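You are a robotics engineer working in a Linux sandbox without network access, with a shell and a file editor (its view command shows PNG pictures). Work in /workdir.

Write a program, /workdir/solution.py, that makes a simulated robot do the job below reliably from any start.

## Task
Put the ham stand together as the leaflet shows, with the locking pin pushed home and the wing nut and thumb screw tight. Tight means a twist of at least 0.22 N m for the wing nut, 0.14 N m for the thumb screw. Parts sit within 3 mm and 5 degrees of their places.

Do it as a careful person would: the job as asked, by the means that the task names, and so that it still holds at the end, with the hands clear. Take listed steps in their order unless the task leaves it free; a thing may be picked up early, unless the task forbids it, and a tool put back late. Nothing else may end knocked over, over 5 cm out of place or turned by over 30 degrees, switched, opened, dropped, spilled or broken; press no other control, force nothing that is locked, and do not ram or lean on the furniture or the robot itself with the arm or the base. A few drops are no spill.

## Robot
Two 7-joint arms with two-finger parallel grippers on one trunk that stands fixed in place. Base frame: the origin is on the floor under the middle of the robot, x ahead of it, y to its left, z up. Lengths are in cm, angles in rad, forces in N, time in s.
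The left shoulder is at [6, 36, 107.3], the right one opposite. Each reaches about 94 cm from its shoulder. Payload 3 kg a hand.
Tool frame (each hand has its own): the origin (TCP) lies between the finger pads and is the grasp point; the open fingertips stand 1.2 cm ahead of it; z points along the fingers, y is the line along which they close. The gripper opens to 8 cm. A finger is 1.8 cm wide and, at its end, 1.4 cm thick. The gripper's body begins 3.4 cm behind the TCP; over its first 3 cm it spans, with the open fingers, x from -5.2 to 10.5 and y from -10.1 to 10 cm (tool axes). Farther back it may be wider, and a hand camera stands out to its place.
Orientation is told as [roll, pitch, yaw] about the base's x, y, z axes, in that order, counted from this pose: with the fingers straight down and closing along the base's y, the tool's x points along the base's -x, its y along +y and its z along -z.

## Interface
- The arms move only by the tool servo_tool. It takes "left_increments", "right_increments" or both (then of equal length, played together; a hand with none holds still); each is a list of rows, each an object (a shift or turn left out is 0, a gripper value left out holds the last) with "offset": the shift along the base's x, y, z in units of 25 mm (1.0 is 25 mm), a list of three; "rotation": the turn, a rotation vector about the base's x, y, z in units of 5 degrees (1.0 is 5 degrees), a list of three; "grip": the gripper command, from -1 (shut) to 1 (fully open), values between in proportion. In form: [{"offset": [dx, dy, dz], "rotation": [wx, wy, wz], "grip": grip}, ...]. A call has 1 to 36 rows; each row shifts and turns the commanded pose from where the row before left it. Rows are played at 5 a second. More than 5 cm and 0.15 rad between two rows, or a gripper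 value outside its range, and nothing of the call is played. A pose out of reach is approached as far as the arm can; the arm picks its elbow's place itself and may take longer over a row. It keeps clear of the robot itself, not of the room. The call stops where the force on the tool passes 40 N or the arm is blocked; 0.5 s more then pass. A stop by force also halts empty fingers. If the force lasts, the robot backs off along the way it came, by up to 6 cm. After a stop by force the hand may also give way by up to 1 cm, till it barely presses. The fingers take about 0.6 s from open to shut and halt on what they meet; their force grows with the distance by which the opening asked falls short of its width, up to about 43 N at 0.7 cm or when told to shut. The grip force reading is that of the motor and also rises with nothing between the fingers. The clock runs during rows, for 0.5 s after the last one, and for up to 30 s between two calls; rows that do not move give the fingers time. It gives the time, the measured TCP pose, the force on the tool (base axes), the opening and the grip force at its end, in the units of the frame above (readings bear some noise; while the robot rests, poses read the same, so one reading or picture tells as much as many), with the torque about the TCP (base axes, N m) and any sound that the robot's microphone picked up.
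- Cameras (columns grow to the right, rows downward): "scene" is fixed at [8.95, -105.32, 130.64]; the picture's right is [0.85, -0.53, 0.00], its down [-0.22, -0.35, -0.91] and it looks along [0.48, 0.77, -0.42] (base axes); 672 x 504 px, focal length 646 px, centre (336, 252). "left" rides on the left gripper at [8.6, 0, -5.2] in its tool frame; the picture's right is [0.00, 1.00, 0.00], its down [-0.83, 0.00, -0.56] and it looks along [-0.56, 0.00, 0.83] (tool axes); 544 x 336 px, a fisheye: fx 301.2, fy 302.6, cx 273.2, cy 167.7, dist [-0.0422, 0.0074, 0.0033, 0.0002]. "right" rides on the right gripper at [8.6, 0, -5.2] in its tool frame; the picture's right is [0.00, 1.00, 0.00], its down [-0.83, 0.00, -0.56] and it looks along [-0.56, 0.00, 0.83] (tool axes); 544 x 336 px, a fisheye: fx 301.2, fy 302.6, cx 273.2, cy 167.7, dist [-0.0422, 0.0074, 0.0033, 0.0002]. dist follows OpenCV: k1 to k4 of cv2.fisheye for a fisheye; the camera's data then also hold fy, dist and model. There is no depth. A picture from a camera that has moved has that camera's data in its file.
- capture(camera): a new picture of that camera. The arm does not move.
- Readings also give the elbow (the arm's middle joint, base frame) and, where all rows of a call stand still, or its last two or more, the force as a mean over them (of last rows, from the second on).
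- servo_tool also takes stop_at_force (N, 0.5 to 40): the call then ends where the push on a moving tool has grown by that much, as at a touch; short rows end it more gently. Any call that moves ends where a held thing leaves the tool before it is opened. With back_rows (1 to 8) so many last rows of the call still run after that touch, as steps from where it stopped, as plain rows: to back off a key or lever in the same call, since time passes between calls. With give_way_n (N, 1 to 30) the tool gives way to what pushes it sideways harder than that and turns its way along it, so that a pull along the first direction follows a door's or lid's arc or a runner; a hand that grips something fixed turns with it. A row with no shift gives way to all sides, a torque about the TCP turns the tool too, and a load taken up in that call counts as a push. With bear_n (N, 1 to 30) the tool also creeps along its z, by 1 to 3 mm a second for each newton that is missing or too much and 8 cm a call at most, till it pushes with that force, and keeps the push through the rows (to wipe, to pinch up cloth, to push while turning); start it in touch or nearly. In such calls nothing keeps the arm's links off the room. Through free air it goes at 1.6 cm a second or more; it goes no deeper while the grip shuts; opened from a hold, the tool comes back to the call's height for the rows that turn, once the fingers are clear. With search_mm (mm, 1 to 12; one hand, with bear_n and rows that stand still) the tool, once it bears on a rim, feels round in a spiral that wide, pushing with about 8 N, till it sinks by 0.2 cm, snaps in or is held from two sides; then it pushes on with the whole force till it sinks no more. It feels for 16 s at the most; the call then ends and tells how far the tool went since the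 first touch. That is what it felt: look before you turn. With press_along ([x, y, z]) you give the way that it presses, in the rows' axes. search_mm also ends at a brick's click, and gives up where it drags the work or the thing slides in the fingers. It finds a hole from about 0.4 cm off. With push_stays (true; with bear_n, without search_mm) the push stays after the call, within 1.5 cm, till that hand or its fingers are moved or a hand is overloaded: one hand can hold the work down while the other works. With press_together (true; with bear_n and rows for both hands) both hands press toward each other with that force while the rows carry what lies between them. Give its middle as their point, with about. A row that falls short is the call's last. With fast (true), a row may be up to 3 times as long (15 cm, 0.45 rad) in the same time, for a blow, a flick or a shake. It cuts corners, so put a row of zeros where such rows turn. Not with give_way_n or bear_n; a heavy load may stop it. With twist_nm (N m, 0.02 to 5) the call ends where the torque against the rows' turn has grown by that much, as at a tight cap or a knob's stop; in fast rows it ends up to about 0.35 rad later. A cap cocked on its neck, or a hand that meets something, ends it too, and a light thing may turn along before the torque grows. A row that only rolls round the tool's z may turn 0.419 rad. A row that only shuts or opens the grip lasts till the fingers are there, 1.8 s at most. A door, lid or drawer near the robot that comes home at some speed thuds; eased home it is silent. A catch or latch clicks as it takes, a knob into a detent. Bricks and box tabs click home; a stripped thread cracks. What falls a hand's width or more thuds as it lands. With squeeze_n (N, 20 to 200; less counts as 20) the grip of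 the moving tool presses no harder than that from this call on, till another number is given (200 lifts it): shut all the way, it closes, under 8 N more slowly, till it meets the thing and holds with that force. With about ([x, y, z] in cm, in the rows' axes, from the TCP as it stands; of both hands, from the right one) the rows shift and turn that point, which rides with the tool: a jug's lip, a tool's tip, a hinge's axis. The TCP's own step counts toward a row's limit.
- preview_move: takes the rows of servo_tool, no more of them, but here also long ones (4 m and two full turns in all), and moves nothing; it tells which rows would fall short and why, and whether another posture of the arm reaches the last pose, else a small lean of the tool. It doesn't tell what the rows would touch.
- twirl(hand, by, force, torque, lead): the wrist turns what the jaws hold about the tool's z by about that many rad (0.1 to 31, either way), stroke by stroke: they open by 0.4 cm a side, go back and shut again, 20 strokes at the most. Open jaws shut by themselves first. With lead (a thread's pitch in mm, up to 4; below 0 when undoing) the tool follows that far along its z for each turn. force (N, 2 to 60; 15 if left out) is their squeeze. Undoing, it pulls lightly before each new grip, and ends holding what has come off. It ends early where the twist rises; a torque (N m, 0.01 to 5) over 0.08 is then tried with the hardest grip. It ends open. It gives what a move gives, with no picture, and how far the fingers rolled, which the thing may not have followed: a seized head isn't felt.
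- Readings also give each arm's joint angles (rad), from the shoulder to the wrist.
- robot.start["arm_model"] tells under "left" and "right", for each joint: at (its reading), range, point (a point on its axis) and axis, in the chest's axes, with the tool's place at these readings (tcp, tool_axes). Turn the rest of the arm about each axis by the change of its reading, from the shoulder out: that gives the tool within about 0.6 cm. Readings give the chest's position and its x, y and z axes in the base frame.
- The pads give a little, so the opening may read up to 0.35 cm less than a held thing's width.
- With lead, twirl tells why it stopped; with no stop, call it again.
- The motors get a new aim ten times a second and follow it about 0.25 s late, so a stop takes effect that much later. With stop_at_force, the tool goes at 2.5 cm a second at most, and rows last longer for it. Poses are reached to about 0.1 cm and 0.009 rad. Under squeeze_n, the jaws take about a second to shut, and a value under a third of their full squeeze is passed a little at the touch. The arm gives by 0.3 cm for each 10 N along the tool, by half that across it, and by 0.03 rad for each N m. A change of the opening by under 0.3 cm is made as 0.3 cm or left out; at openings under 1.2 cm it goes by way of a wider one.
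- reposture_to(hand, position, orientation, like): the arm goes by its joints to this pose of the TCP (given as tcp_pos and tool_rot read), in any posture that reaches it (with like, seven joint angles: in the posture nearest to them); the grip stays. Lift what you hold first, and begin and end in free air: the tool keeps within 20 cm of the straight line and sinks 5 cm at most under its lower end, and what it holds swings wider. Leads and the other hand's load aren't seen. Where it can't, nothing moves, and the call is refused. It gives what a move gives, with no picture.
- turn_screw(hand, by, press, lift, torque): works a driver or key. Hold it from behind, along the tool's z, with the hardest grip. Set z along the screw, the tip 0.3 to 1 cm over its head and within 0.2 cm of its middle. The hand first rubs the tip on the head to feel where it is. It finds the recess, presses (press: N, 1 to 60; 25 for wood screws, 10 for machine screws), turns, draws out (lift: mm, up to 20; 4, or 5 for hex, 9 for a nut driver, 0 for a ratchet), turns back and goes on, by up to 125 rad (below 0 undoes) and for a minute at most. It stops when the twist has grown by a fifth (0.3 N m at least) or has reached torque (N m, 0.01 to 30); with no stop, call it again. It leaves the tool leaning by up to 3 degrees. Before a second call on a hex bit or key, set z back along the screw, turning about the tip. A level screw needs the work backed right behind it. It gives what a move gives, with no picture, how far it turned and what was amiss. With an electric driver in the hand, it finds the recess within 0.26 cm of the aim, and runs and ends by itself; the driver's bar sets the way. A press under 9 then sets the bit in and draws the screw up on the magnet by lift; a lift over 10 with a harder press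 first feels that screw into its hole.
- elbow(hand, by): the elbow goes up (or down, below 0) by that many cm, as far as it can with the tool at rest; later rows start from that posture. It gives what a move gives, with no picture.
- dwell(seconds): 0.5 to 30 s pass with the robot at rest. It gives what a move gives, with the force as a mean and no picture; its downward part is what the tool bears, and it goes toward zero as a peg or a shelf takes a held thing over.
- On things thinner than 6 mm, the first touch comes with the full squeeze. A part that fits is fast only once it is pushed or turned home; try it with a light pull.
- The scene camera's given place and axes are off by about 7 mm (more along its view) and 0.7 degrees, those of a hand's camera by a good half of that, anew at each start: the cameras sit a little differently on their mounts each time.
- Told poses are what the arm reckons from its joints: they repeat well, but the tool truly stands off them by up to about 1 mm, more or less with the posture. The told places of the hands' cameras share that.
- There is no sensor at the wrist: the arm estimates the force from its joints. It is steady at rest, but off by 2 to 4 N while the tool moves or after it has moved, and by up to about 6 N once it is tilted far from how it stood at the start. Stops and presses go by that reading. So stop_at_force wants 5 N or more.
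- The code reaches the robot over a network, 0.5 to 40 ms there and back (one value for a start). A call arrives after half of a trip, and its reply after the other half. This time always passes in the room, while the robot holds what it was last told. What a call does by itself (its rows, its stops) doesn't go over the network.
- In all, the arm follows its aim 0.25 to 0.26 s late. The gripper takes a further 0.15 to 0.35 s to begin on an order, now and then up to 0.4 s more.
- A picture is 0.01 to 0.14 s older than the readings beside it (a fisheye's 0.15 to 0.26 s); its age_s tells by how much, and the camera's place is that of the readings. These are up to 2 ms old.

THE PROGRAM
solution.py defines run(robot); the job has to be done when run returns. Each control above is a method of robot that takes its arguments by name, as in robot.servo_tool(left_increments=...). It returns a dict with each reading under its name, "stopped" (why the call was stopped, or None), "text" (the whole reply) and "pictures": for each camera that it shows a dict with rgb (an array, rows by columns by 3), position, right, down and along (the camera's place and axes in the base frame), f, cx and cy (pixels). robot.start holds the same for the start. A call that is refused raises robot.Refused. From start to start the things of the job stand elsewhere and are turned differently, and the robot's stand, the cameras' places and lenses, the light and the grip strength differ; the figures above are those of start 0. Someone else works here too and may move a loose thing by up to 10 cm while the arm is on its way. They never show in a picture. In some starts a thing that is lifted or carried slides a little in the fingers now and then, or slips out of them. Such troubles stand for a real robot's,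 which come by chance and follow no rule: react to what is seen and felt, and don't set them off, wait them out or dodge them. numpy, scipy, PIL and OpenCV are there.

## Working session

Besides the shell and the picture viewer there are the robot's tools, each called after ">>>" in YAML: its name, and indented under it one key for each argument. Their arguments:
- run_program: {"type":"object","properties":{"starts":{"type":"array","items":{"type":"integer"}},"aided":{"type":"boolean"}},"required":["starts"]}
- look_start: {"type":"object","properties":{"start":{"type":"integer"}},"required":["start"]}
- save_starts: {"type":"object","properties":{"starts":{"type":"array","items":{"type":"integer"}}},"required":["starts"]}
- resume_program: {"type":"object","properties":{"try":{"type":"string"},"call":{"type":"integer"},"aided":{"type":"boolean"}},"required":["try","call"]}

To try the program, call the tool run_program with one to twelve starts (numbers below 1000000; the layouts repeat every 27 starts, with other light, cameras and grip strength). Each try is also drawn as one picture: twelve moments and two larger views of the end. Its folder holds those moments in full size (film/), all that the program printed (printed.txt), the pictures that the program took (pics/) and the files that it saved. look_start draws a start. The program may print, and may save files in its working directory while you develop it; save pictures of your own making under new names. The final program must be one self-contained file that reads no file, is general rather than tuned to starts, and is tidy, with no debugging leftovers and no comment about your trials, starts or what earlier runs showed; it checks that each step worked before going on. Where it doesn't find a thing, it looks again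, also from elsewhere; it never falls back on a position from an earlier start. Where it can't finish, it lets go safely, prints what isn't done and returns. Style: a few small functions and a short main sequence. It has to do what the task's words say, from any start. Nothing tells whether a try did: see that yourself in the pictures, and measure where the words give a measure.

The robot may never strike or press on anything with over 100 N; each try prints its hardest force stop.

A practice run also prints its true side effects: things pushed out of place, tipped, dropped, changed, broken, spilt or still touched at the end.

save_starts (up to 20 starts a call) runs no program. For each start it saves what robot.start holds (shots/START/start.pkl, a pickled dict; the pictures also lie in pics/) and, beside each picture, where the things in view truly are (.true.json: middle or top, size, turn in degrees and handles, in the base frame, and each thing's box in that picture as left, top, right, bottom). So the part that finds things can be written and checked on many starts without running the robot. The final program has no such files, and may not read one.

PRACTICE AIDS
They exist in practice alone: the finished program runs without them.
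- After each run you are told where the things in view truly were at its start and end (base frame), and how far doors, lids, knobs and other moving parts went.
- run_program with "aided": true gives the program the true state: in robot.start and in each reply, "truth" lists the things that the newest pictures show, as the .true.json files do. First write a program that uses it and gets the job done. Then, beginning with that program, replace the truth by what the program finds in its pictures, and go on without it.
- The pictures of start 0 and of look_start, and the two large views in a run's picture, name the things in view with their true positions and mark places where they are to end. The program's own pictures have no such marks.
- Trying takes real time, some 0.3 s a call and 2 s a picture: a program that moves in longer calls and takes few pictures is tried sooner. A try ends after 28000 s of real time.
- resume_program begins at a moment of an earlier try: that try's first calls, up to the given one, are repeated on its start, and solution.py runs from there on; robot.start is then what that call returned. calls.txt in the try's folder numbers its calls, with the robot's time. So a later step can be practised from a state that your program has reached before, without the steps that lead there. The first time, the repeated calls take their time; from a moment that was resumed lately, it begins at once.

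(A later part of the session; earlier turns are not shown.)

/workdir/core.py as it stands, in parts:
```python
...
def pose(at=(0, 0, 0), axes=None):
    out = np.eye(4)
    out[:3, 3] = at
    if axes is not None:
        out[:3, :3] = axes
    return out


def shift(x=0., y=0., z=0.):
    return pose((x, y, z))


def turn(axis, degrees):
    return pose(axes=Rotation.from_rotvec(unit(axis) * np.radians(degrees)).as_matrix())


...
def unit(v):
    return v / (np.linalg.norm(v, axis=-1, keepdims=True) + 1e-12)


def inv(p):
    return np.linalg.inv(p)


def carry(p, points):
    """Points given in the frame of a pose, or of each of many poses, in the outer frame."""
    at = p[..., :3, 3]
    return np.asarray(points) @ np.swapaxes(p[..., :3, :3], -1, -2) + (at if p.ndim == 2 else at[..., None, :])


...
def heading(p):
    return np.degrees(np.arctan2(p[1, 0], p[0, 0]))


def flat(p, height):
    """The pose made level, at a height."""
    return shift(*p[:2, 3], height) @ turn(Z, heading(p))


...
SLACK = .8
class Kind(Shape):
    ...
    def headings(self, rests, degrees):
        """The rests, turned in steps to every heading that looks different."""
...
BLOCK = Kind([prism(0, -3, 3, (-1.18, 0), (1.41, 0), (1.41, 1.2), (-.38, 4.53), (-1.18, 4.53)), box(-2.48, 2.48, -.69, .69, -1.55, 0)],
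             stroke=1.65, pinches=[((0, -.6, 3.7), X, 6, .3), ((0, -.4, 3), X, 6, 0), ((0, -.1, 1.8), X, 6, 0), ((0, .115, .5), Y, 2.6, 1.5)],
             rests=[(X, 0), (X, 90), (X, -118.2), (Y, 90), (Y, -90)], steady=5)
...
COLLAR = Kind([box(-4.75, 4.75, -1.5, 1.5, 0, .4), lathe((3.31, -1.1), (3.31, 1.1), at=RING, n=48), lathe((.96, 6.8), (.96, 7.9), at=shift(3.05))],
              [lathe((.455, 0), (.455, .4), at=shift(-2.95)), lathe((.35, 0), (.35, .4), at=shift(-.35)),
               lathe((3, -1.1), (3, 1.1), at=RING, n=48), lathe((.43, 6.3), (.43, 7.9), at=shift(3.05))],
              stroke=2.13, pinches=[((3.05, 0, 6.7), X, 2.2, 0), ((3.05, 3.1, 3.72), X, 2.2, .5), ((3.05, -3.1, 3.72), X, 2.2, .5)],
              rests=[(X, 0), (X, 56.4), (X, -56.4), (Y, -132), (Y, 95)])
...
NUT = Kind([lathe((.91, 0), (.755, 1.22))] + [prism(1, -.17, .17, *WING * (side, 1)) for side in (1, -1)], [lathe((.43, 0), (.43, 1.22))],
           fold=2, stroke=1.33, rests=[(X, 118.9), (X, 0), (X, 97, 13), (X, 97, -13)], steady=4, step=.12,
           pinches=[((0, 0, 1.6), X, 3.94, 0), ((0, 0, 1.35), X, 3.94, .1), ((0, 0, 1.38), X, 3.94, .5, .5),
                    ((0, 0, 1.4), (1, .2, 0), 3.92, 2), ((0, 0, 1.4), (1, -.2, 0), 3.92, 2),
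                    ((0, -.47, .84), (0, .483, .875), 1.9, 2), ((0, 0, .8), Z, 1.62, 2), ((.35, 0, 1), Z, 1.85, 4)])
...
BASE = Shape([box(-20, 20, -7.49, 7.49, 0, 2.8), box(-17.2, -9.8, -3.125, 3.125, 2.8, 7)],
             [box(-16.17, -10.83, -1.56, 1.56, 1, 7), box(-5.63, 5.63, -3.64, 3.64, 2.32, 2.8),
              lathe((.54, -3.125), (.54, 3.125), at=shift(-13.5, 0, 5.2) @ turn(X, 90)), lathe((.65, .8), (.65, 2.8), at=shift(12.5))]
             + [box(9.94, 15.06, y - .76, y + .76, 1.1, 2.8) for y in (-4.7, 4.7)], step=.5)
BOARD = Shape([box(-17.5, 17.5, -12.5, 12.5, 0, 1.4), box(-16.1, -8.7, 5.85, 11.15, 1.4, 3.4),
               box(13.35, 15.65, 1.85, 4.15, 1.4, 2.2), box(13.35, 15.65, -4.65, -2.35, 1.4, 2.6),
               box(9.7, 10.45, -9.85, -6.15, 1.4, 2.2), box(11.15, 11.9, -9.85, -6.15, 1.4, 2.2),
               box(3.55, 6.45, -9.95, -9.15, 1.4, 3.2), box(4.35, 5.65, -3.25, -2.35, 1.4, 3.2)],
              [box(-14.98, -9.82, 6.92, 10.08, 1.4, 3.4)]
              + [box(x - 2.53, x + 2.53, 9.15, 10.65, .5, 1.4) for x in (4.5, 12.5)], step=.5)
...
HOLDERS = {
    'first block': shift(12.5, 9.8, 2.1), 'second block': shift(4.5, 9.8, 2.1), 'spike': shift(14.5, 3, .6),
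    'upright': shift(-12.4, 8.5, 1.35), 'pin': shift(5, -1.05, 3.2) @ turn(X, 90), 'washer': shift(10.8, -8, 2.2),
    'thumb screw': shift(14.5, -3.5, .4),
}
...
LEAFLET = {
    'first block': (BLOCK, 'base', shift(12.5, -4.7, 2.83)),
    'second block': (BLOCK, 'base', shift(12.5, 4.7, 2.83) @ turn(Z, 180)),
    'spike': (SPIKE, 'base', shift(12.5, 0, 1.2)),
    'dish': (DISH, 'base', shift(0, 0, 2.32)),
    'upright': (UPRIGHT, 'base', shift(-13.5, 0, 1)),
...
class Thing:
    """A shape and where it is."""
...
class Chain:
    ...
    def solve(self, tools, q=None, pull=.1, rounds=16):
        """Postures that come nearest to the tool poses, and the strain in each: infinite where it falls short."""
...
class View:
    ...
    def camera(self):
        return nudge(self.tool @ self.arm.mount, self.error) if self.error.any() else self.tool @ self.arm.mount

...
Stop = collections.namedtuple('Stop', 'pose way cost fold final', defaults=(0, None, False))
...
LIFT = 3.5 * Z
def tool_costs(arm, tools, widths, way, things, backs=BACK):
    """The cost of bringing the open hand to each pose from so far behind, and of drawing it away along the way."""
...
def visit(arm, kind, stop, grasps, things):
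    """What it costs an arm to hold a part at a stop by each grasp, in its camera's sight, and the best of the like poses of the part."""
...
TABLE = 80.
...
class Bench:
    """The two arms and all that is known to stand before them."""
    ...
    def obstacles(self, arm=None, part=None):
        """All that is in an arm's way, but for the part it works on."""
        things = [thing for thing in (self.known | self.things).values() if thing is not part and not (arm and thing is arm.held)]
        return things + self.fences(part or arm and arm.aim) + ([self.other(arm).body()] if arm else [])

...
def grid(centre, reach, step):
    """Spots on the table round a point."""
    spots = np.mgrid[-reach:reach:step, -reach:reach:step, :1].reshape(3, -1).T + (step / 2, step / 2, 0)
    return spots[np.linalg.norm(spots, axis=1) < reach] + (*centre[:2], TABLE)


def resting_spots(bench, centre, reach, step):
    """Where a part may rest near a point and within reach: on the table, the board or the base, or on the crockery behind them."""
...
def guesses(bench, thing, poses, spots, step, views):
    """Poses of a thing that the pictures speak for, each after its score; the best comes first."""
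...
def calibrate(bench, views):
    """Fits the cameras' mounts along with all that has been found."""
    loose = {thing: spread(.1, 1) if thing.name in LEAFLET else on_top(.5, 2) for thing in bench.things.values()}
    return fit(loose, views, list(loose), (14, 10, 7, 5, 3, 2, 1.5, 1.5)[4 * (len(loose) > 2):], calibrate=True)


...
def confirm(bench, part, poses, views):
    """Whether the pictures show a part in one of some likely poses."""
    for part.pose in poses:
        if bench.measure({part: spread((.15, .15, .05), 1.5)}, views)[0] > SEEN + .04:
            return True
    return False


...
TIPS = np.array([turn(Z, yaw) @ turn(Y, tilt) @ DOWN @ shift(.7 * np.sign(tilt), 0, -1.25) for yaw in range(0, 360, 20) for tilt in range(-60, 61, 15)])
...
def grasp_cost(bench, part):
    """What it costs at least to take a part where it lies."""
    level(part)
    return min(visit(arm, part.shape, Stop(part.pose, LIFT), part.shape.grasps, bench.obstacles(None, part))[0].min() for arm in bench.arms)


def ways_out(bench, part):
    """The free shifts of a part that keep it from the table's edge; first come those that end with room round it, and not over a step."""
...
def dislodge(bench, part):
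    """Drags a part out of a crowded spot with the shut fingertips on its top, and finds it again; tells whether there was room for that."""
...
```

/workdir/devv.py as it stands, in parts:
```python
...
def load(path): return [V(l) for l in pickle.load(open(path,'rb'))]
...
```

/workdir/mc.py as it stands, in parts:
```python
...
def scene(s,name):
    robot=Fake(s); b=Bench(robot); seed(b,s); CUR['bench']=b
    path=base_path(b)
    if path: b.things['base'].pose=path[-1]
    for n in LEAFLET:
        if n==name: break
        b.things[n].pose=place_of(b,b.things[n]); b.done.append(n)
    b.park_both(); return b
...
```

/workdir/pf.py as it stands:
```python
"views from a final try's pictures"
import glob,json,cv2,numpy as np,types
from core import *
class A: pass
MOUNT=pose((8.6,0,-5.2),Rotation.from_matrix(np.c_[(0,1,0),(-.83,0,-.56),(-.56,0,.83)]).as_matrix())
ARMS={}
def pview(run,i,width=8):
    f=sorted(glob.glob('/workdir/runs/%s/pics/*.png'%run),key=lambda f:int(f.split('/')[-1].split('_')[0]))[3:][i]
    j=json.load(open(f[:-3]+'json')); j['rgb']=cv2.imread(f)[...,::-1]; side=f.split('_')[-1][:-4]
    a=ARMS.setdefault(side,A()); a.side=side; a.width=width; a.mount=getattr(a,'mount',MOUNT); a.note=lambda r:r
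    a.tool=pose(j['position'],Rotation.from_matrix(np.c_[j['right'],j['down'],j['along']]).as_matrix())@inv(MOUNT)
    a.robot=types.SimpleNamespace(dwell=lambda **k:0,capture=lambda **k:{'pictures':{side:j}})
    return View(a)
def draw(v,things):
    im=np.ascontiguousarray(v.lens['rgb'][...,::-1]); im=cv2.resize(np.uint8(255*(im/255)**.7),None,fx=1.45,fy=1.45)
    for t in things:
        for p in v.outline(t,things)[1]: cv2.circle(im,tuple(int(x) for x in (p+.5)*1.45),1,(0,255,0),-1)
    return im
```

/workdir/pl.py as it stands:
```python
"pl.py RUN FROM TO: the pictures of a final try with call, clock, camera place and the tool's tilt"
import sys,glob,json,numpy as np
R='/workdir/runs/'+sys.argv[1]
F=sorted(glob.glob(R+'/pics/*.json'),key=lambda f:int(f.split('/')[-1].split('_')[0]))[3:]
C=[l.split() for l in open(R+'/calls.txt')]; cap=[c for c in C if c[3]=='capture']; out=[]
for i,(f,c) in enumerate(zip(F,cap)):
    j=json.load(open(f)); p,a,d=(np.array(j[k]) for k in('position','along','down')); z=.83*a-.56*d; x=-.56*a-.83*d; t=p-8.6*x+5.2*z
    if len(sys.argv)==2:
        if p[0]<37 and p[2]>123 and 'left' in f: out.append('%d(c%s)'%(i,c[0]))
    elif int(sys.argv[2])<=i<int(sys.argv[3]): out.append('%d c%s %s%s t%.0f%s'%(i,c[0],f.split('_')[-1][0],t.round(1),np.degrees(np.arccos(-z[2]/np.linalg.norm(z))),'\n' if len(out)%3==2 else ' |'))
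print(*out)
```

View /tmp/a.png

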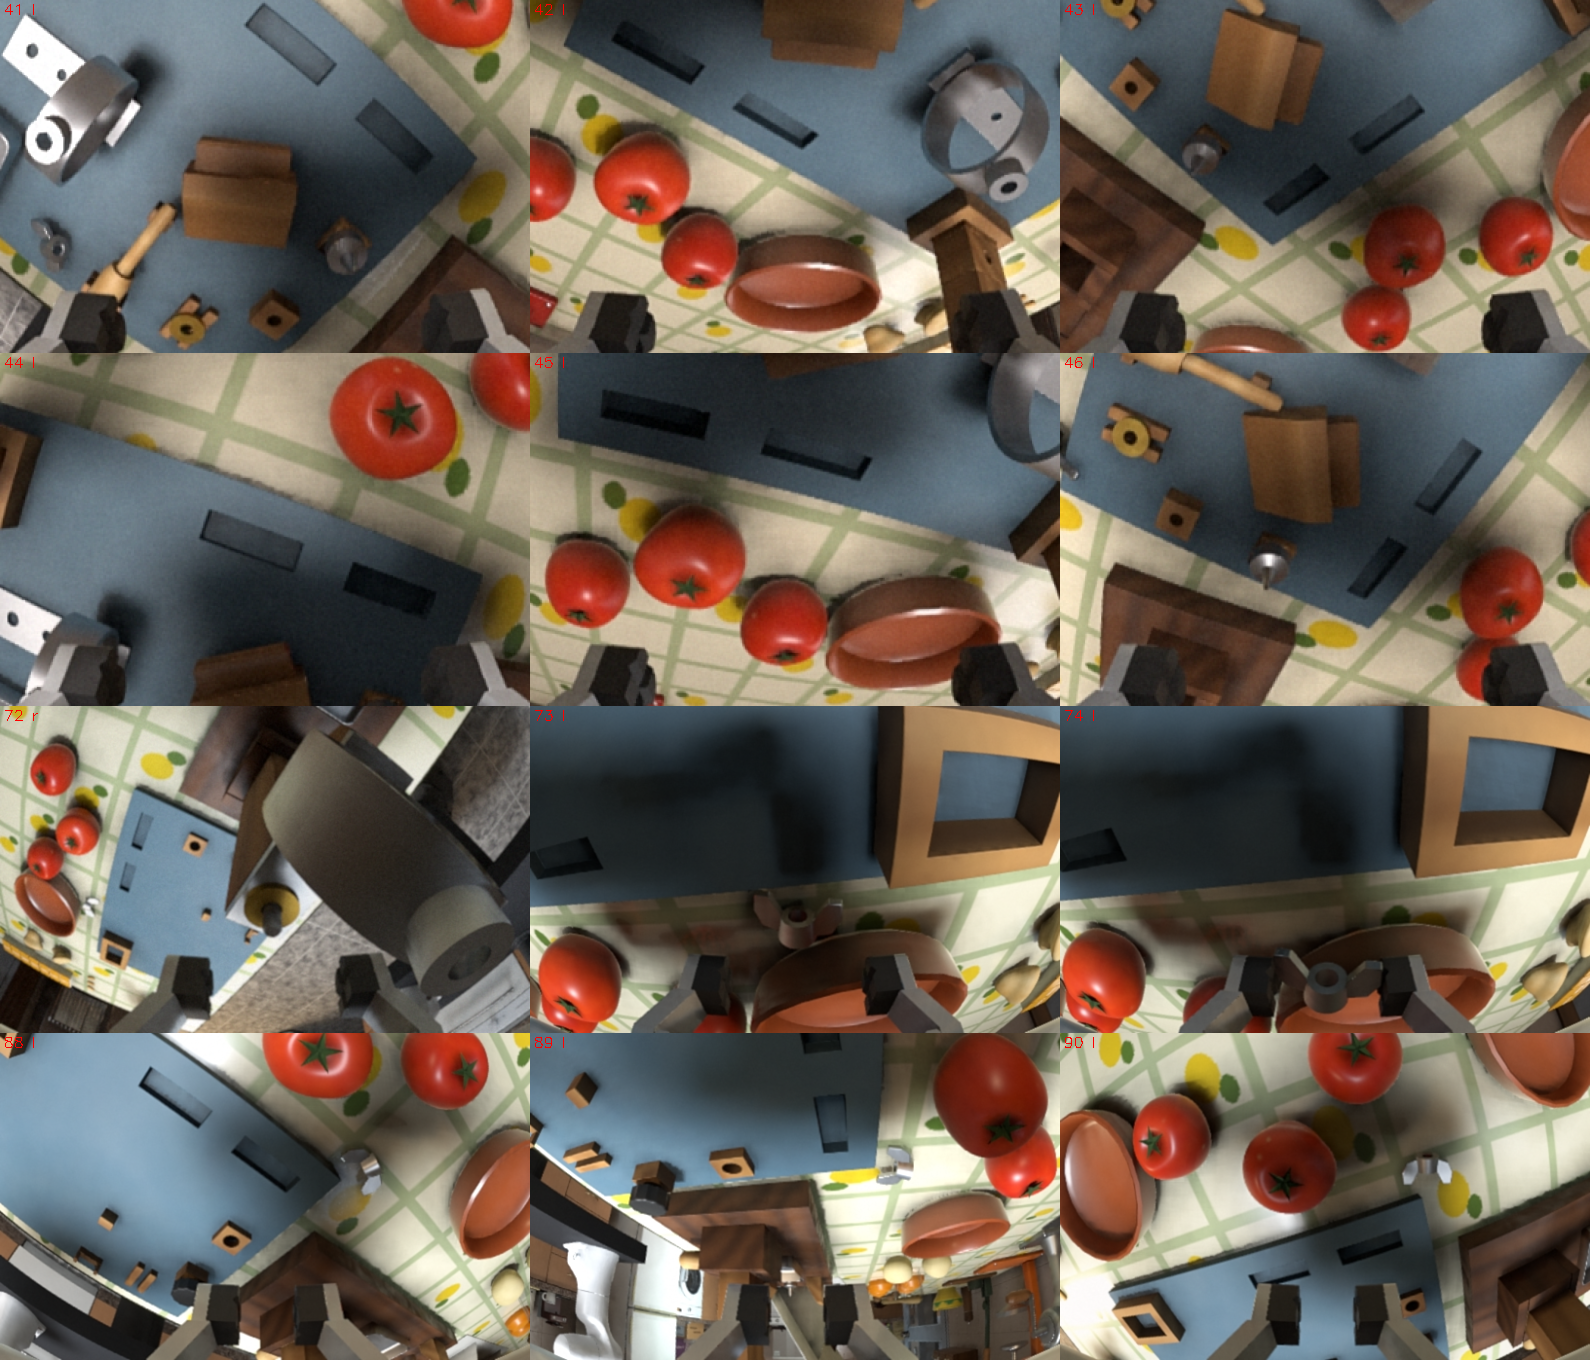

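```bash
cd /workdir && cat > x28.py <<'EOF'
from pf import *
import pickle,time
def stock(R,i0,ndone,more=()):
    V=[pview(R,i) for i in range(i0,i0+10)]
    b=Bench.__new__(Bench); b.things={}; b.done=[]; b.arms=[]
    for name,shape,yaws in (('board',BOARD,range(-135,-44,3)),('base',BASE,range(0,360,3))):
        t=Thing(name,shape,None); g=guesses(b,t,[turn(Z,y) for y in yaws],grid((70,0),42,1.2),1.2,V[:2]); t.pose=flat(g[0][1],TABLE); b.things[name]=t
    calibrate(b,V); b.first=[t.pose for t in b.things.values()]
    for n in list(LEAFLET)[:ndone]:
        k,r,p=LEAFLET[n]; b.things[n]=Thing(n,k,b.things[r].pose@p)
    for n in list(LEAFLET)[ndone:]:
        p=Thing(n,LEAFLET[n][0],None)
        if n in HOLDERS and confirm(b,p,[b.first[0]@HOLDERS[n]],V[2:]): b.things[n]=p
    b.arms=[types.SimpleNamespace(held=None,chain=types.SimpleNamespace(points=[np.array([6,y,107])])) for y in (36,-36)]
    return b,V
def show(g,k): return ' '.join('%.2f%s'%(s,carry(p,k.middle).round(1)) for s,p in g)
if __name__=='__main__':
    R='048_start377'; b,V=stock(R,31,1); print(list(b.things),[(t.pose[:3,3].round(1),heading(t.pose).round()) for t in list(b.things.values())[:2]])
    k=BLOCK; P=Thing('second block',k,None); step=min(1.2,k.radius/4.5); print(k.radius,step)
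    C=[pview(R,i) for i in (41,42,43)]
    for pics,c,r in ((C,np.array([81,0,80]),12),(V,carry(b.first[0],(10,4,0)),58)):
        spots=resting_spots(b,c,r,step)
        for rest in k.rests:
            t0=time.time(); g=guesses(b,P,k.headings([rest],np.degrees(step/k.radius)),spots,step,pics); print(show(g,k),'%.0fs'%(time.time()-t0))
EOF
OMP_NUM_THREADS=1 python x28.py | sed 's/np.float64//g; s/array//g'
```

```text
['board', 'base', 'first block', 'spike', 'upright', 'pin', 'washer'] [(([71.5,  7.1, 80. ]), (-90.0)), (([ 74.4, -34.3,  80. ]), (-83.0))]
4.4630286801677626 0.9917841511483917
0.28[86.7 -8.4 83.8] 0.26[72.1  8.5 85.1] 0.26[85.7 10.4 84. ] 0.23[90.6 -2.1 83.7] 0.22[87.8 -2.7 81.8] 2s
0.49[73.1 -0.5 82.6] 0.28[89.9  4.1 81.3] 0.27[89.8 -6.  80.6] 0.21[88.9 -2.  82. ] 0.21[89.1 -8.9 80.6] 2s
0.38[90.3  4.1 81.1] 0.26[90.2 -2.1 82. ] 0.26[89.1 -6.4 80.8] 0.24[89.4 -4.5 81.8] 0.23[89.2 -8.7 80.8] 2s
0.25[72.2  8.4 84.3] 0.25[87.2 -7.5 83. ] 0.24[88.2 -2.8 83.2] 0.23[92.4 -1.3 84.4] 0.23[89.6 -2.1 84.1] 0.23[92.3 -7.2 87.9] 2s
0.27[87.8 -7.2 83.1] 0.26[87.2  3.5 83.1] 0.24[88.6 -2.5 83. ] 0.22[91.9 -4.  83.3] 0.20[88.5 -7.  82.6] 2s
0.32[55.4 -4.1 83.9] 0.29[ 58.1 -16.9  83.2] 0.27[ 90.1 -17.1  83.1] 10s
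0.56[73.1 -0.6 82.7] 0.31[ 90.2 -13.5  80.8] 0.30[ 59.  -37.3  80.3] 0.30[ 90.2 -37.3  80.5] 0.28[ 98.  -13.9  81. ] 0.23[ 89.  -13.   81.4] 10s
0.34[89.1 -6.9 81.2] 0.32[ 90.4 -13.4  80.1] 0.29[ 89.3 -37.2  80.8] 10s
0.33[63.5 39.9 82. ] 0.31[68.9 37.7 82.7] 0.29[55.4 -8.9 82.5] 0.28[55.9 -4.9 83.2] 0.26[57.8 -7.9 83. ] 0.24[72.3  8.  84.3] 10s
0.33[63.8 39.  83.1] 0.31[65.8 37.1 82.9] 0.28[56.4 -5.2 82.7] 0.26[72.3  8.2 84.5] 0.26[55.2 -8.3 84. ] 0.24[57.5 -7.  83.3] 10s
```

```bash
cd /workdir && python pl.py 048_start377 22 31; cat > x29.py <<'EOF'
from x28 import *
R='048_start377'; b,V=stock(R,31,1); k=BLOCK; P=Thing('second block',k,None); step=min(1.2,k.radius/4.5)
b.things['collar']=Thing('collar',COLLAR,None); print(confirm(b,b.things['collar'],[b.things['collar'].__setattr__('pose',np.eye(4)) or shift(72,11.5,81.4)@turn(Z,-90)],V[2:]))
def aim(C):
    A=0;B=0
    for v in C:
        d=unit(v.camera[:3,:3]@np.array([0,-.1,1])); M=np.eye(3)-np.outer(d,d); A=A+M; B=B+M@v.camera[:3,3]
    return np.linalg.solve(A,B)
for i in range(41,62,3): print(aim([pview(R,j) for j in range(i,i+3)]).round(1),end=' ')
C=[pview(R,i) for i in (41,42,43)]; c=aim(C); s=.8*step
g=guesses(b,P,k.headings(k.leans,min(20,np.degrees(s/k.radius))),resting_spots(b,c,1.1*k.radius,s),s,C); print('\n',show(g,k),len(k.leans),[np.degrees(np.arccos(p[2,2])).round() for _,p in g])
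EOF
OMP_NUM_THREADS=1 python x29.py | sed 's/np.float64//g; s/array//g'
```

```text
22 c75 r[ 76.8 -32.6  93.3] t15 | 23 c78 r[ 74.1 -34.7  93.8] t0 | 24 c82 r[79.7 -5.5 89.7] t16
 25 c90 r[80.7 -5.5 89.8] t15 | 26 c93 r[ 70.4 -47.5  89.7] t16 | 27 c96 r[ 70.4 -47.5  88.9] t16
 28 c106 r[ 69.6 -47.4  90.1] t15 | 29 c111 r[78.8  2.5 89.4] t30 | 30 c123 r[80.5  2.5 89.8] t30

True
[77.4  0.9 87.4] [79.4  1.  85.6] [83.2  2.  85.3] [ 83.1 -16.7  83. ] [ 59.  -37.1  80.4] [ 90.2 -13.5  80.6] [ 90.4 -37.1  80.3] 
 0.50[73.1 -0.5 82.6] 0.35[73.1 -0.5 82.5] 0.26[73.1 -0.5 82.3] 0.25[73.2 -0.5 82.9] 98 [(90.0), (88.0), (90.0), (95.0)]
```

```bash
cd /workdir && cat >> x29.py <<'EOF'
rng=np.random.default_rng(0)
for _ in range(10):
    c2=c+rng.normal(size=3)*(1.5,.7,0)+(1,.3,0)
    g=guesses(b,P,k.headings(k.leans,min(20,np.degrees(s/k.radius))),resting_spots(b,c2,1.1*k.radius,s),s,C); print(c2.round(1),show(g[:2],k),[np.degrees(np.arccos(p[2,2])).round() for _,p in g[:2]])
EOF
OMP_NUM_THREADS=1 python x29.py | sed 's/np.float64//g; s/array//g' | tail -10
```

```text
[78.6  1.2 87.4] 0.34[73.5 -0.3 82.2] 0.22[74.2  0.2 83.4] [(107.0), (134.0)]
[78.6  0.9 87.4] 0.49[73.1 -0.5 82.6] 0.26[72.9 -0.7 83.3] [(90.0), (140.0)]
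[80.4  1.9 87.4] 0.26[76.9  1.9 82.3] 0.26[83.9  2.2 80.6] [(91.0), (103.0)]
[76.5  0.8 87.4] 0.36[73.1 -0.5 82.5] 0.35[73.5 -0.3 82.5] [(86.0), (113.0)]
[74.9  1.1 87.4] 0.35[73.1 -0.5 82.5] 0.35[73.5 -0.3 82.2] [(85.0), (107.0)]
[77.3  0.9 87.4] 0.49[73.1 -0.5 82.6] 0.36[73.1 -0.5 82.5] [(90.0), (86.0)]
[79.   2.  87.4] 0.23[74.2  0.2 83.4] 0.22[83.6  2.6 80.9] [(133.0), (74.0)]
[80.5  0.8 87.4] 0.26[84.5  3.2 85.5] 0.26[76.9  1.9 82.3] [(14.0), (92.0)]
[79.8  1.3 87.4] 0.26[76.9  1.9 82.3] 0.25[83.3  2.5 81.7] [(91.0), (126.0)]
[77.   0.9 87.4] 0.38[73.1 -0.5 82.3] 0.24[73.2 -0.5 82.7] [(92.0), (73.0)]
```

```bash
cd /workdir; cat > x30.py <<'EOF'
from x28 import *
R='048_start372'; b,V=stock(R,75,8); k=NUT; P=Thing('wing nut',k,None); s=.8*k.radius/4.5
C=[pview(R,i) for i in (88,89,90)]
g=guesses(b,P,k.headings(k.leans,min(20,np.degrees(s/k.radius))),resting_spots(b,np.array([85.8,8.4,80]),2.5,s),s,C); print(show(g,k),[np.degrees(np.arccos(p[2,2])).round() for _,p in g])
pickle.dump({n:t.pose for n,t in b.things.items()}|{'wing nut':g[0][1]},open('/tmp/s372.pkl','wb')); print(g[0][1].round(2))
EOF
cat > x31.py <<'EOF'
from mc import *
import pickle
b=scene(21,'wing nut'); P=pickle.load(open('/tmp/s372.pkl','rb'))
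for n,p in P.items(): b.things[n].pose=p
b.first=[P['board'],P['base']]; W=b.things['wing nut']; print(carry(inv(P['board']),W.middle).round(1),grasp_cost(b,W))
T=b.obstacles(None,W)
f=lambda th:[visit(a,NUT,Stop(W.pose,LIFT),NUT.grasps,th)[0].min().round(1) for a in b.arms]
print('none',f([]),'table',f([t for t in T if t.name=='fence'][:1]))
for i,t in enumerate(T):
    r=f([x for x in T if x is not t])
    if min(r)<99: print('without',i,t.name,r)
ways=ways_out(b,W); print([(P['board'][:3,:3].T@w)[:2].round() for w in ways[:30]])
points=carry(W.pose,NUT.skin); tools=shift(*points[points[:, 2] > points[:, 2].max() - .15].mean(0) + .2 * Z) @ TIPS
for a in b.arms:
    c=tool_costs(a,tools,-SLACK,LIFT,T); print(a.side,c.min(),np.isfinite(c).sum(),tools[c.argmin()][:3,2].round(2))
    for i,t in enumerate(T):
        c=tool_costs(a,tools,-SLACK,LIFT,[x for x in T if x is not t])
        if c.min()<20: print('  drag without',i,t.name,c.min().round(1))
core.locate=lambda b,p,v,l:print('to',carry(inv(P['board'])@l[0],NUT.middle).round(1))
print(dislodge(b,W))
EOF
OMP_NUM_THREADS=1 python x30.py | sed 's/np.float64//g; s/array//g'; OMP_NUM_THREADS=1 python x31.py | sed 's/np.float64//g; s/array//g' | cut -c1-500
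```

```text
0.49[85.8  8.4 80.7] 0.49[85.8  8.4 80.7] 0.48[85.8  8.4 80.7] 0.31[85.9  9.1 81.8] 0.29[85.9  9.2 80.5] 0.28[85.7  9.4 81.1] [(96.0), (95.0), (94.0), (92.0), (94.0), (72.0)]
[[-2.200e-01 -5.000e-02 -9.700e-01  8.692e+01]
 [-9.400e-01  2.600e-01  2.000e-01  8.130e+00]
 [ 2.400e-01  9.600e-01 -1.000e-01  8.079e+01]
 [ 0.000e+00  0.000e+00  0.000e+00  1.000e+00]]
[18.6 14.3  0.7] inf
none [(0.7), (inf)] table [(inf), (inf)]
without 11 fence [(2.0), (inf)]
[([ 4., -2.]), ([ 8., -2.]), ([ 4., -4.]), ([11., -3.]), ([ 2., -2.]), ([ 7., -4.]), ([ 5., -1.]), ([3., 0.]), ([ 3., -1.]), ([5., 0.]), ([ 6., -6.]), ([ 3., -4.]), ([ 3., -1.]), ([10., -5.]), ([8., 0.]), ([11.,  0.]), ([3., 1.]), ([-3., -0.]), ([ 4., -7.]), ([5., 1.]), ([-3.,  1.]), ([3., 2.]), ([-5., -0.]), ([-5.,  1.]), ([-3.,  1.]), ([-8., -0.]), ([-11.,  -0.])]
left 1.7780900393863444 4 [ 0.5  -0.   -0.87]
  drag without 0 base 1.8
  drag without 1 spike 1.8
  drag without 2 thumb screw 1.8
  drag without 3 first block 1.8
  drag without 4 washer 1.8
  drag without 5 pin 1.8
  drag without 6 second block 1.8
  drag without 7 board 1.8
  drag without 8 collar 1.8
  drag without 9 dish 1.8
  drag without 10 upright 1.8
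  drag without 11 fence 1.8
  drag without 12 fence 1.8
  drag without 13 fence 1.8
  drag without 14 fence 0.4
  drag without 15 fence 1.8
right inf 0 [ 0.87  0.   -0.5 ]
to [20.7 12.2  0.7]
True
```

```bash
cd /workdir; ls; wc -l src/*.py solution.py; cmp solution.py keep/final_v4.py && echo same
```

```text
__pycache__
build.py
cam.py
core.py
dev.py
devv.py
dv.py
exp.py
fake.py
harness.py
keep
lay.py
leaning.pkl
mc.py
mc2.py
mfit.py
mfit2.py
off0.pkl
off1.pkl
p.py
p1.py
p2.py
p3.py
p4.py
p5.py
p6.py
p7.py
pf.py
pics
pl.py
pv.py
pw.py
q.py
runs
shots
smoke.py
sol_dev.py
sol_drag.py
sol_pin.py
solution.py
src
start0
sub.py
t1.py
t10.py
t11.py
t12.py
t13.py
t14.py
t15.py
t2.py
t3.py
t4.py
t5.py
t6.py
t7.py
t8.py
t9.py
tab.py
th.py
tt.py
tv.py
v1.py
v2.py
v3.py
w1.py
why.py
why2.py
x1.py
x10.py
x11.py
x12.py
x13.py
x14.py
x15.py
x16.py
x17.py
x18.py
x19.py
x2.py
x20.py
x21.py
x22.py
x23.py
x24.py
x25.py
x26.py
x27.py
x28.py
x29.py
x3.py
x30.py
x31.py
x4.py
x5.py
x6.py
x7.py
x8.py
x9.py
   185 src/a_geo.py
   152 src/b_parts.py
   283 src/c_arm.py
   212 src/d_see.py
   110 src/e_plan.py
   306 src/f_bench.py
   237 src/g_steps.py
   380 src/h_job.py
  1865 solution.py
  3730 total
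same
```

```bash
cd /workdir; cat src/f_bench.py
```

```text
# ---------------------------------------------------------------- the bench

TABLE = 80.
DOWN = turn(Y, 180)


def on_top(cm=.3, degrees=3.):
    return spread((cm, cm, .03), (.1, .1, degrees))


def in_place(thing):
    """The spread of something that should have stayed where it was seen."""
    return spread((.1, .1, .04), .4) if thing.name in LEAFLET else on_top(.1, .4)


def in_hand(arm, loose=1.):
    small = loose * (arm.held.shape.radius < 3)
    return spread((.15 * loose, .03, .1 * loose), (.5 + 3 * small, 3 * (loose + small), 1 + small), arm.tool)


class Bench:
    """The two arms and all that is known to stand before them."""

    def __init__(self, robot):
        self.arms = [Arm(robot, side) for side in ('left', 'right')]
        self.things, self.known, self.done, self.missing = {}, {}, [], []
        self.rounds, self.first, self.slides = itertools.count(), None, 0

    def to_do(self):
        return [name for name in LEAFLET if name not in self.done]

    def other(self, arm):
        return self.arms[arm is self.arms[0]]

    def fences(self, part=None):
        """The table, and the room to keep out of: behind and beside the work, and where a missing part may be."""
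        board, base = self.first or (self.things['board'].pose, self.things['base'].pose)
        back, end = 14.7, carry(inv(board), base[:3, 3])[0] + 23.4 + 8 * abs(board[:3, 1] @ base[:3, 0])
        if part:
            back = max(back, carry(inv(board) @ part.pose, part.shape.corners)[:, 1].max() + 1.5)
        bodies = [box(-80, 120, -45, 80, -30, 0), box(-60, 100, 40, 80, 0, 50), box(-60, -25, -12, 80, 0, 21),
                  prism(0, -60, 100, (back, 0), (back, 3.8), (back + 1.7, 5.4), (80, 5.4), (80, 0)),
                  prism(0, end, 120, (-14, 0), (0, 26.7), (80, 26.7), (80, 0))]
        if self.missing:
            bodies.append(box(-24, 22, -16, 20, 0, 1.4 + max(LEAFLET[name][0].high[2] for name in self.missing)))
        return [Thing('fence', Solid([body]), board) for body in bodies]

    def obstacles(self, arm=None, part=None):
        """All that is in an arm's way, but for the part it works on."""
        things = [thing for thing in (self.known | self.things).values() if thing is not part and not (arm and thing is arm.held)]
        return things + self.fences(part or arm and arm.aim) + ([self.other(arm).body()] if arm else [])

    def travel(self, arm, to):
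        arm.travel(to, self.obstacles(arm))

    def approach(self, arm, to, **options):
        """A straight move to a pose near by, if the arm has room there."""
        if arm.room(arm.chain.solve(to[None], arm.joints, pull=0)[0], self.obstacles(arm), to[None])[0] < -.4:
            raise Trouble('the %s arm has no room' % arm.side)
        arm.move(to, **options)

    def park(self, arm):
        """Takes an arm out of the way, and there brings its elbow back up if it has swung out."""
        rest = shift(36, -52 * arm.chain.mirror, 116) @ DOWN
        if apart(arm.tool, rest)[0] > 2:
            self.travel(arm, rest)
        if arm.swung > .6 and not arm.held:
            with contextlib.suppress(arm.robot.Refused):
                like = arm.chain.solve(rest[None])[0][0]
                arm.note(arm.robot.reposture_to(hand=arm.side, position=list(rest[:3, 3]), orientation=[0, 0, 0], like=list(like)))

    def park_both(self):
        """Parks the arms as far as they find a way, first the one that has come farther across."""
        for arm in 2 * sorted(self.arms, key=lambda arm: -arm.chain.mirror * arm.tool[1, 3]):
            with contextlib.suppress(Trouble, KeyError):
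                self.park(arm)

    def measure(self, loose, views, least=UNSEEN + .02):
        """Fits things to pictures and tells how well each agrees; one that scores too little keeps its pose."""
        others, poses = list(self.things.values()), [thing.pose for thing in loose]
        for thing in loose:
            rough_fit(thing, loose[thing], views, others)
        scores = fit(loose, views, others)
        for thing, score, before in zip(loose, scores, poses):
            thing.pose = thing.pose if score >= least else before
            for part in others:
                if part.name in self.done and thing.name in ('base', LEAFLET[part.name][1]):
                    part.pose = thing.pose @ inv(before) @ part.pose
        for arm in self.arms:
            if arm.held in loose:
                arm.hold = inv(arm.tool) @ arm.held.pose
        return scores

    def look(self, arm, point, distance, unlike=(), side=Z):
        """Takes a picture of a point from a free place on one side of it, unlike the places of some earlier pictures."""
        if not self.other(arm).held:
            self.park(self.other(arm))
        turns = [turn(Z, yaw) @ turn(Y, -pitch) @ DOWN for yaw in range(0, 360, 20) for pitch in (-30, -15, 0, 15, 30)]
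        aims = np.array([(0, -.1, 1), (0, -.12, 1.2), (0, -.14, 1.4), (-.5, -.14, 1.4), (.5, -.14, 1.4)]) * distance
        tools = np.array([shift(*point - carry(at @ arm.mount, aim)) @ at for at in turns for aim in aims])
        eyes, things = (tools @ arm.mount)[:, :3, 3], self.obstacles(arm)
        q, costs = arm.chain.solve(tools)
        costs += .3 * abs(q - arm.joints).sum(1) + 3 * (np.linalg.norm(side) - unit(eyes - point) @ side)
        costs += np.tile(np.linalg.norm(aims, axis=1) + abs(aims[:, 0]), len(turns)) * 4 / distance
        for view in unlike:
            costs += 2 * np.exp(-(np.array([apart(view.tool, at)[1] for at in tools]) / 50) ** 2)
            costs += 2 * np.exp(-(np.linalg.norm(eyes - view.camera[:3, 3], axis=1) / (.4 * distance)) ** 2)
        good = np.flatnonzero(np.isfinite(costs))
        room = arm.room(q[good], things, tools[good]) if len(good) else good
        costs[good] += np.where(room > MARGIN, 10 * (2.5 - room).clip(0), np.inf)
        costs[clearance(np.linspace(point + 4 * unit(eyes - point), eyes, 30, axis=1), [*self.things.values(), things[-1]]) < .5] = np.inf
        for k in np.argsort(costs)[:np.isfinite(costs).sum()][:20:5]:
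            with contextlib.suppress(NoWay):
                arm.travel(tools[k], things)
                return View(arm)
        raise NoWay('the %s arm finds no place to look from' % arm.side)

    def check(self, arm, thing, loose):
        """Refits a thing from where an arm stands; if it is too faint from there, from farther off.  The dark screw may stay faint."""
        here, least = arm.tool, UNSEEN - .1 * (thing.shape is SCREW)
        if self.measure({thing: loose}, [View(arm)])[0] < least:
            if self.measure({thing: loose}, self.looks(thing.middle, (16 + thing.shape.radius,) * 2, arm))[0] < least + .02:
                raise Trouble('the %s is not where it was' % thing.name)
            self.travel(arm, here)

    def looks(self, point, distances, arm=None):
        """Pictures of a point from different sides."""
        views = []
        for distance in distances:
            views.append(self.look(arm or self.arms[int(point[1] < 0)], point, distance, views))
        return views


def place_of(bench, part):
    _, receiver, place = LEAFLET[part.name]
    return bench.things[receiver].pose @ place


def like_place(bench, part):
    """The place of a round part on its receiver, turned as the part is."""
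    return LEAFLET[part.name][2] @ turn(Z, heading(inv(place_of(bench, part)) @ part.pose))


def offset(bench, part):
    """How far a part is out of its place along its way in and across it, and by how many degrees it is turned."""
    off, kind = inv(place_of(bench, part)) @ part.pose, part.shape
    if kind.fold == ROUND or kind is NUT:
        off = off @ turn(Z, -heading(off))
    return off[2, 3], np.hypot(*off[:2, 3]), min(apart(off, like)[1] for like in turns(kind.fold))


def seated(bench, part, out=0.):
    """Whether a part is in its place, or no farther than so much from it on its way in."""
    height, aside, angle = offset(bench, part)
    height += (part.shape is DISH) * np.radians(angle) * 4
    return -.45 < height < .25 + out and aside < .25 + out / 10 and angle < 4 + np.degrees(.1 / part.shape.radius) + 4 * out


# ---------------------------------------------------------------- finding things

def grid(centre, reach, step):
    """Spots on the table round a point."""
    spots = np.mgrid[-reach:reach:step, -reach:reach:step, :1].reshape(3, -1).T + (step / 2, step / 2, 0)
    return spots[np.linalg.norm(spots, axis=1) < reach] + (*centre[:2], TABLE)


def resting_spots(bench, centre, reach, step):
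    """Where a part may rest near a point and within reach: on the table, the board or the base, or on the crockery behind them."""
    spots, tops = grid(centre, reach, step), [bench.things['board'], bench.things['base']]
    spots = spots[np.min([np.linalg.norm((spots - arm.chain.points[0])[:, :2], axis=1) for arm in bench.arms], 0) < 94]
    bodies = [(top.pose, body.hull) for top in tops for body in top.shape.bodies]
    outside = np.array([np.maximum(local - hull.max_bound, hull.min_bound - local)[:, :2].max(1)
                        for at, hull in bodies for local in [carry(inv(at), spots)]])
    back = carry(inv(tops[0].pose), spots)[:, 1]
    levels = [(0, (outside.min(0) > -1.5) & (back > -16.5)), (3.7, back > 18)]
    levels += [(hull.max_bound[2], out < (1.5 if hull.min_bound[2] == 0 else .5)) for (_, hull), out in zip(bodies, outside)]
    return np.vstack([spots[where] + height * Z for height, where in levels])


def guesses(bench, thing, poses, spots, step, views):
    """Poses of a thing that the pictures speak for, each after its score; the best comes first."""
    others, found = [other for other in bench.things.values() if other is not thing], []
    for view in views:
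        view.discount(others)
    for thing.pose in search(thing.shape, poses, spots, step, views, 6):
        score, = bench.measure({thing: spread(.7 * step, np.degrees(step / thing.shape.radius))}, views, 0)
        if clearance(carry(thing.pose, thing.shape.corners)[None], others)[0] > -.5:
            found.append((score, thing.pose))
    for view in views:
        view.discount([])
    return sorted(found, key=first_of, reverse=True)


def calibrate(bench, views):
    """Fits the cameras' mounts along with all that has been found."""
    loose = {thing: spread(.1, 1) if thing.name in LEAFLET else on_top(.5, 2) for thing in bench.things.values()}
    return fit(loose, views, list(loose), (14, 10, 7, 5, 3, 2, 1.5, 1.5)[4 * (len(loose) > 2):], calibrate=True)


def find_tops(bench, old):
    """Finds the board and the base, first from afar, and tells the pictures that it took."""
    table = Thing('table', Solid([box(48, 150, -100, 100, 0, TABLE + 24)]), np.eye(4))
    aside = 3 * np.sin(2 * next(bench.rounds))
    for arm in bench.arms:
        arm.travel(shift(44, aside - 24 * arm.chain.mirror, TABLE + 40) @ DOWN, [table, bench.other(arm).body(), *old.values()])
    views, found = [View(arm) for arm in bench.arms], {}
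    for name, shape, yaws in (('board', BOARD, range(-135, -44, 3)), ('base', BASE, range(0, 360, 3))):
        top = Thing(name, shape, None)
        best = guesses(bench, top, [turn(Z, yaw) for yaw in yaws], grid((70, 0), 42, 1.2), 1.2, views)
        if not best or best[0][0] < FAINT:
            raise Trouble('the %s is not in sight' % name)
        top.pose = flat(best[0][1], TABLE)
        found[name] = top
    bench.things.update(found)
    for name, (kind, receiver, place) in LEAFLET.items():
        if name in bench.done:
            spin = heading(inv(old[receiver].pose) @ old[name].pose) * (kind is NUT)
            bench.things[name] = Thing(name, kind, bench.things[receiver].pose @ place @ turn(Z, spin))
    for arm, top in zip(bench.arms, found.values()):
        views += bench.looks(top.middle, (27,) * 4, arm)
    if bench.done:
        bench.measure({found['base']: on_top(1, 2)}, views)
    if calibrate(bench, views)[:2].min() < SEEN:
        raise Trouble('the board and the base are not clear in the pictures')
    bench.first = bench.first or [top.pose for top in found.values()]
    return views


def confirm(bench, part, poses, views):
    """Whether the pictures show a part in one of some likely poses."""
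    for part.pose in poses:
        if bench.measure({part: spread((.15, .15, .05), 1.5)}, views)[0] > SEEN + .04:
            return True
    return False


def scrutinize(bench, part, at, step):
    """Looks closely where a part may be: the best score, its pose and the pictures.

    The score counts for less among the crockery, and for a washer on its rim, which looks like any edge.
    """
    kind, part.pose = part.shape, at
    try:
        views = bench.looks(part.middle, (12 + 1.5 * kind.radius,) * 3)
    except Trouble:
        return 0, at, []
    spots = resting_spots(bench, part.middle, max(2.4, 1.1 * kind.radius), step)
    found = [(bench.measure({part: spread(step, np.degrees(step / kind.radius))}, views, 0)[0], part.pose)]
    found += guesses(bench, part, kind.headings(kind.leans, min(20, np.degrees(step / kind.radius))), spots, step, views)
    score, at = max(found, key=first_of)
    return score - .08 * (carry(inv(bench.first[0]) @ at, kind.middle)[1] > 18 or kind is WASHER and at[2, 2] < .9), at, views


def locate(bench, part, views, last):
    """Finds a part where it was last, or near there, or else anywhere in some pictures; tells those that it took of it."""
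    kind, step = part.shape, min(1.2, part.shape.radius / 4.5)
    tried = [scrutinize(bench, part, at, .8 * step) for at in last]
    areas = [(close, carry(at, kind.middle), 12, 3) for at, (_, _, close) in zip(last, tried)]
    for pictures, centre, reach, most in areas + [(views, carry(bench.things['board'].pose, (10, 4, 0)), 38 + 20 * len(last), 7)]:
        spots, found = resting_spots(bench, centre, reach, step), []
        for rest in kind.rests:
            if pictures and all(guess[0] < SURE for guess in tried + found):
                found += guesses(bench, part, kind.headings([rest], np.degrees(step / kind.radius)), spots, step, pictures)
        for _, at in sorted(found, key=first_of, reverse=True):
            if len(tried) < most and all(score < SURE and np.linalg.norm(carry(at - other, kind.middle)) > 1.2 for score, other, _ in tried):
                tried.append(scrutinize(bench, part, at, .8 * step))
    score, at, close = max(tried, key=first_of, default=(0, None, None))
    if score < (SEEN + .02 if kind.radius < 3 else SURE - .02):
        part.pose = next(iter(last), None)
        raise Trouble('the %s is not in sight' % part.name)
    part.pose = at
    return close


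def review(bench, views):
    """Looks closely at the newest part of the stand, and strikes off one that is no longer in its place, unless a later one locks it there."""
    newest = bench.things[bench.done[-1] if bench.done else 'base']
    views = views + bench.looks(newest.middle, (17, 17), bench.arms[1])
    scores = dict(zip(bench.things, calibrate(bench, views)))
    for name in list(bench.done):
        locked = name in ('upright', 'collar', 'washer') and max(bench.done, key=list(LEAFLET).index) != name
        if not locked and (scores[name] < FAINT or not seated(bench, bench.things[name])):
            bench.done.remove(name)
            raise Trouble('the %s is out of its place' % name)


def take_stock(bench, doubted):
    """Finds everything anew; a doubted part is not expected where it was."""
    old, bench.things = bench.known | bench.things, {}
    bench.known, bench.missing = old, sorted(bench.to_do(), key=lambda name: -LEAFLET[name][0].high[2])
    views = find_tops(bench, old)
    board = bench.things['board'].pose
    for name in list(bench.missing):
        part, likely = Thing(name, LEAFLET[name][0], None), [board @ HOLDERS[name]] if name in HOLDERS else []
        if name in old and name != doubted:
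            likely += [old[name].pose, board @ inv(old['board'].pose) @ old[name].pose]
        if confirm(bench, part, likely, views[2:]):
            bench.things[name] = part
            bench.missing.remove(name)
    while bench.missing:
        part = Thing(bench.missing[0], LEAFLET[bench.missing[0]][0], None)
        views += locate(bench, part, views[:10], [old[part.name].pose] if part.name in old else [])
        bench.things[bench.missing.pop(0)] = part
    review(bench, views)
```

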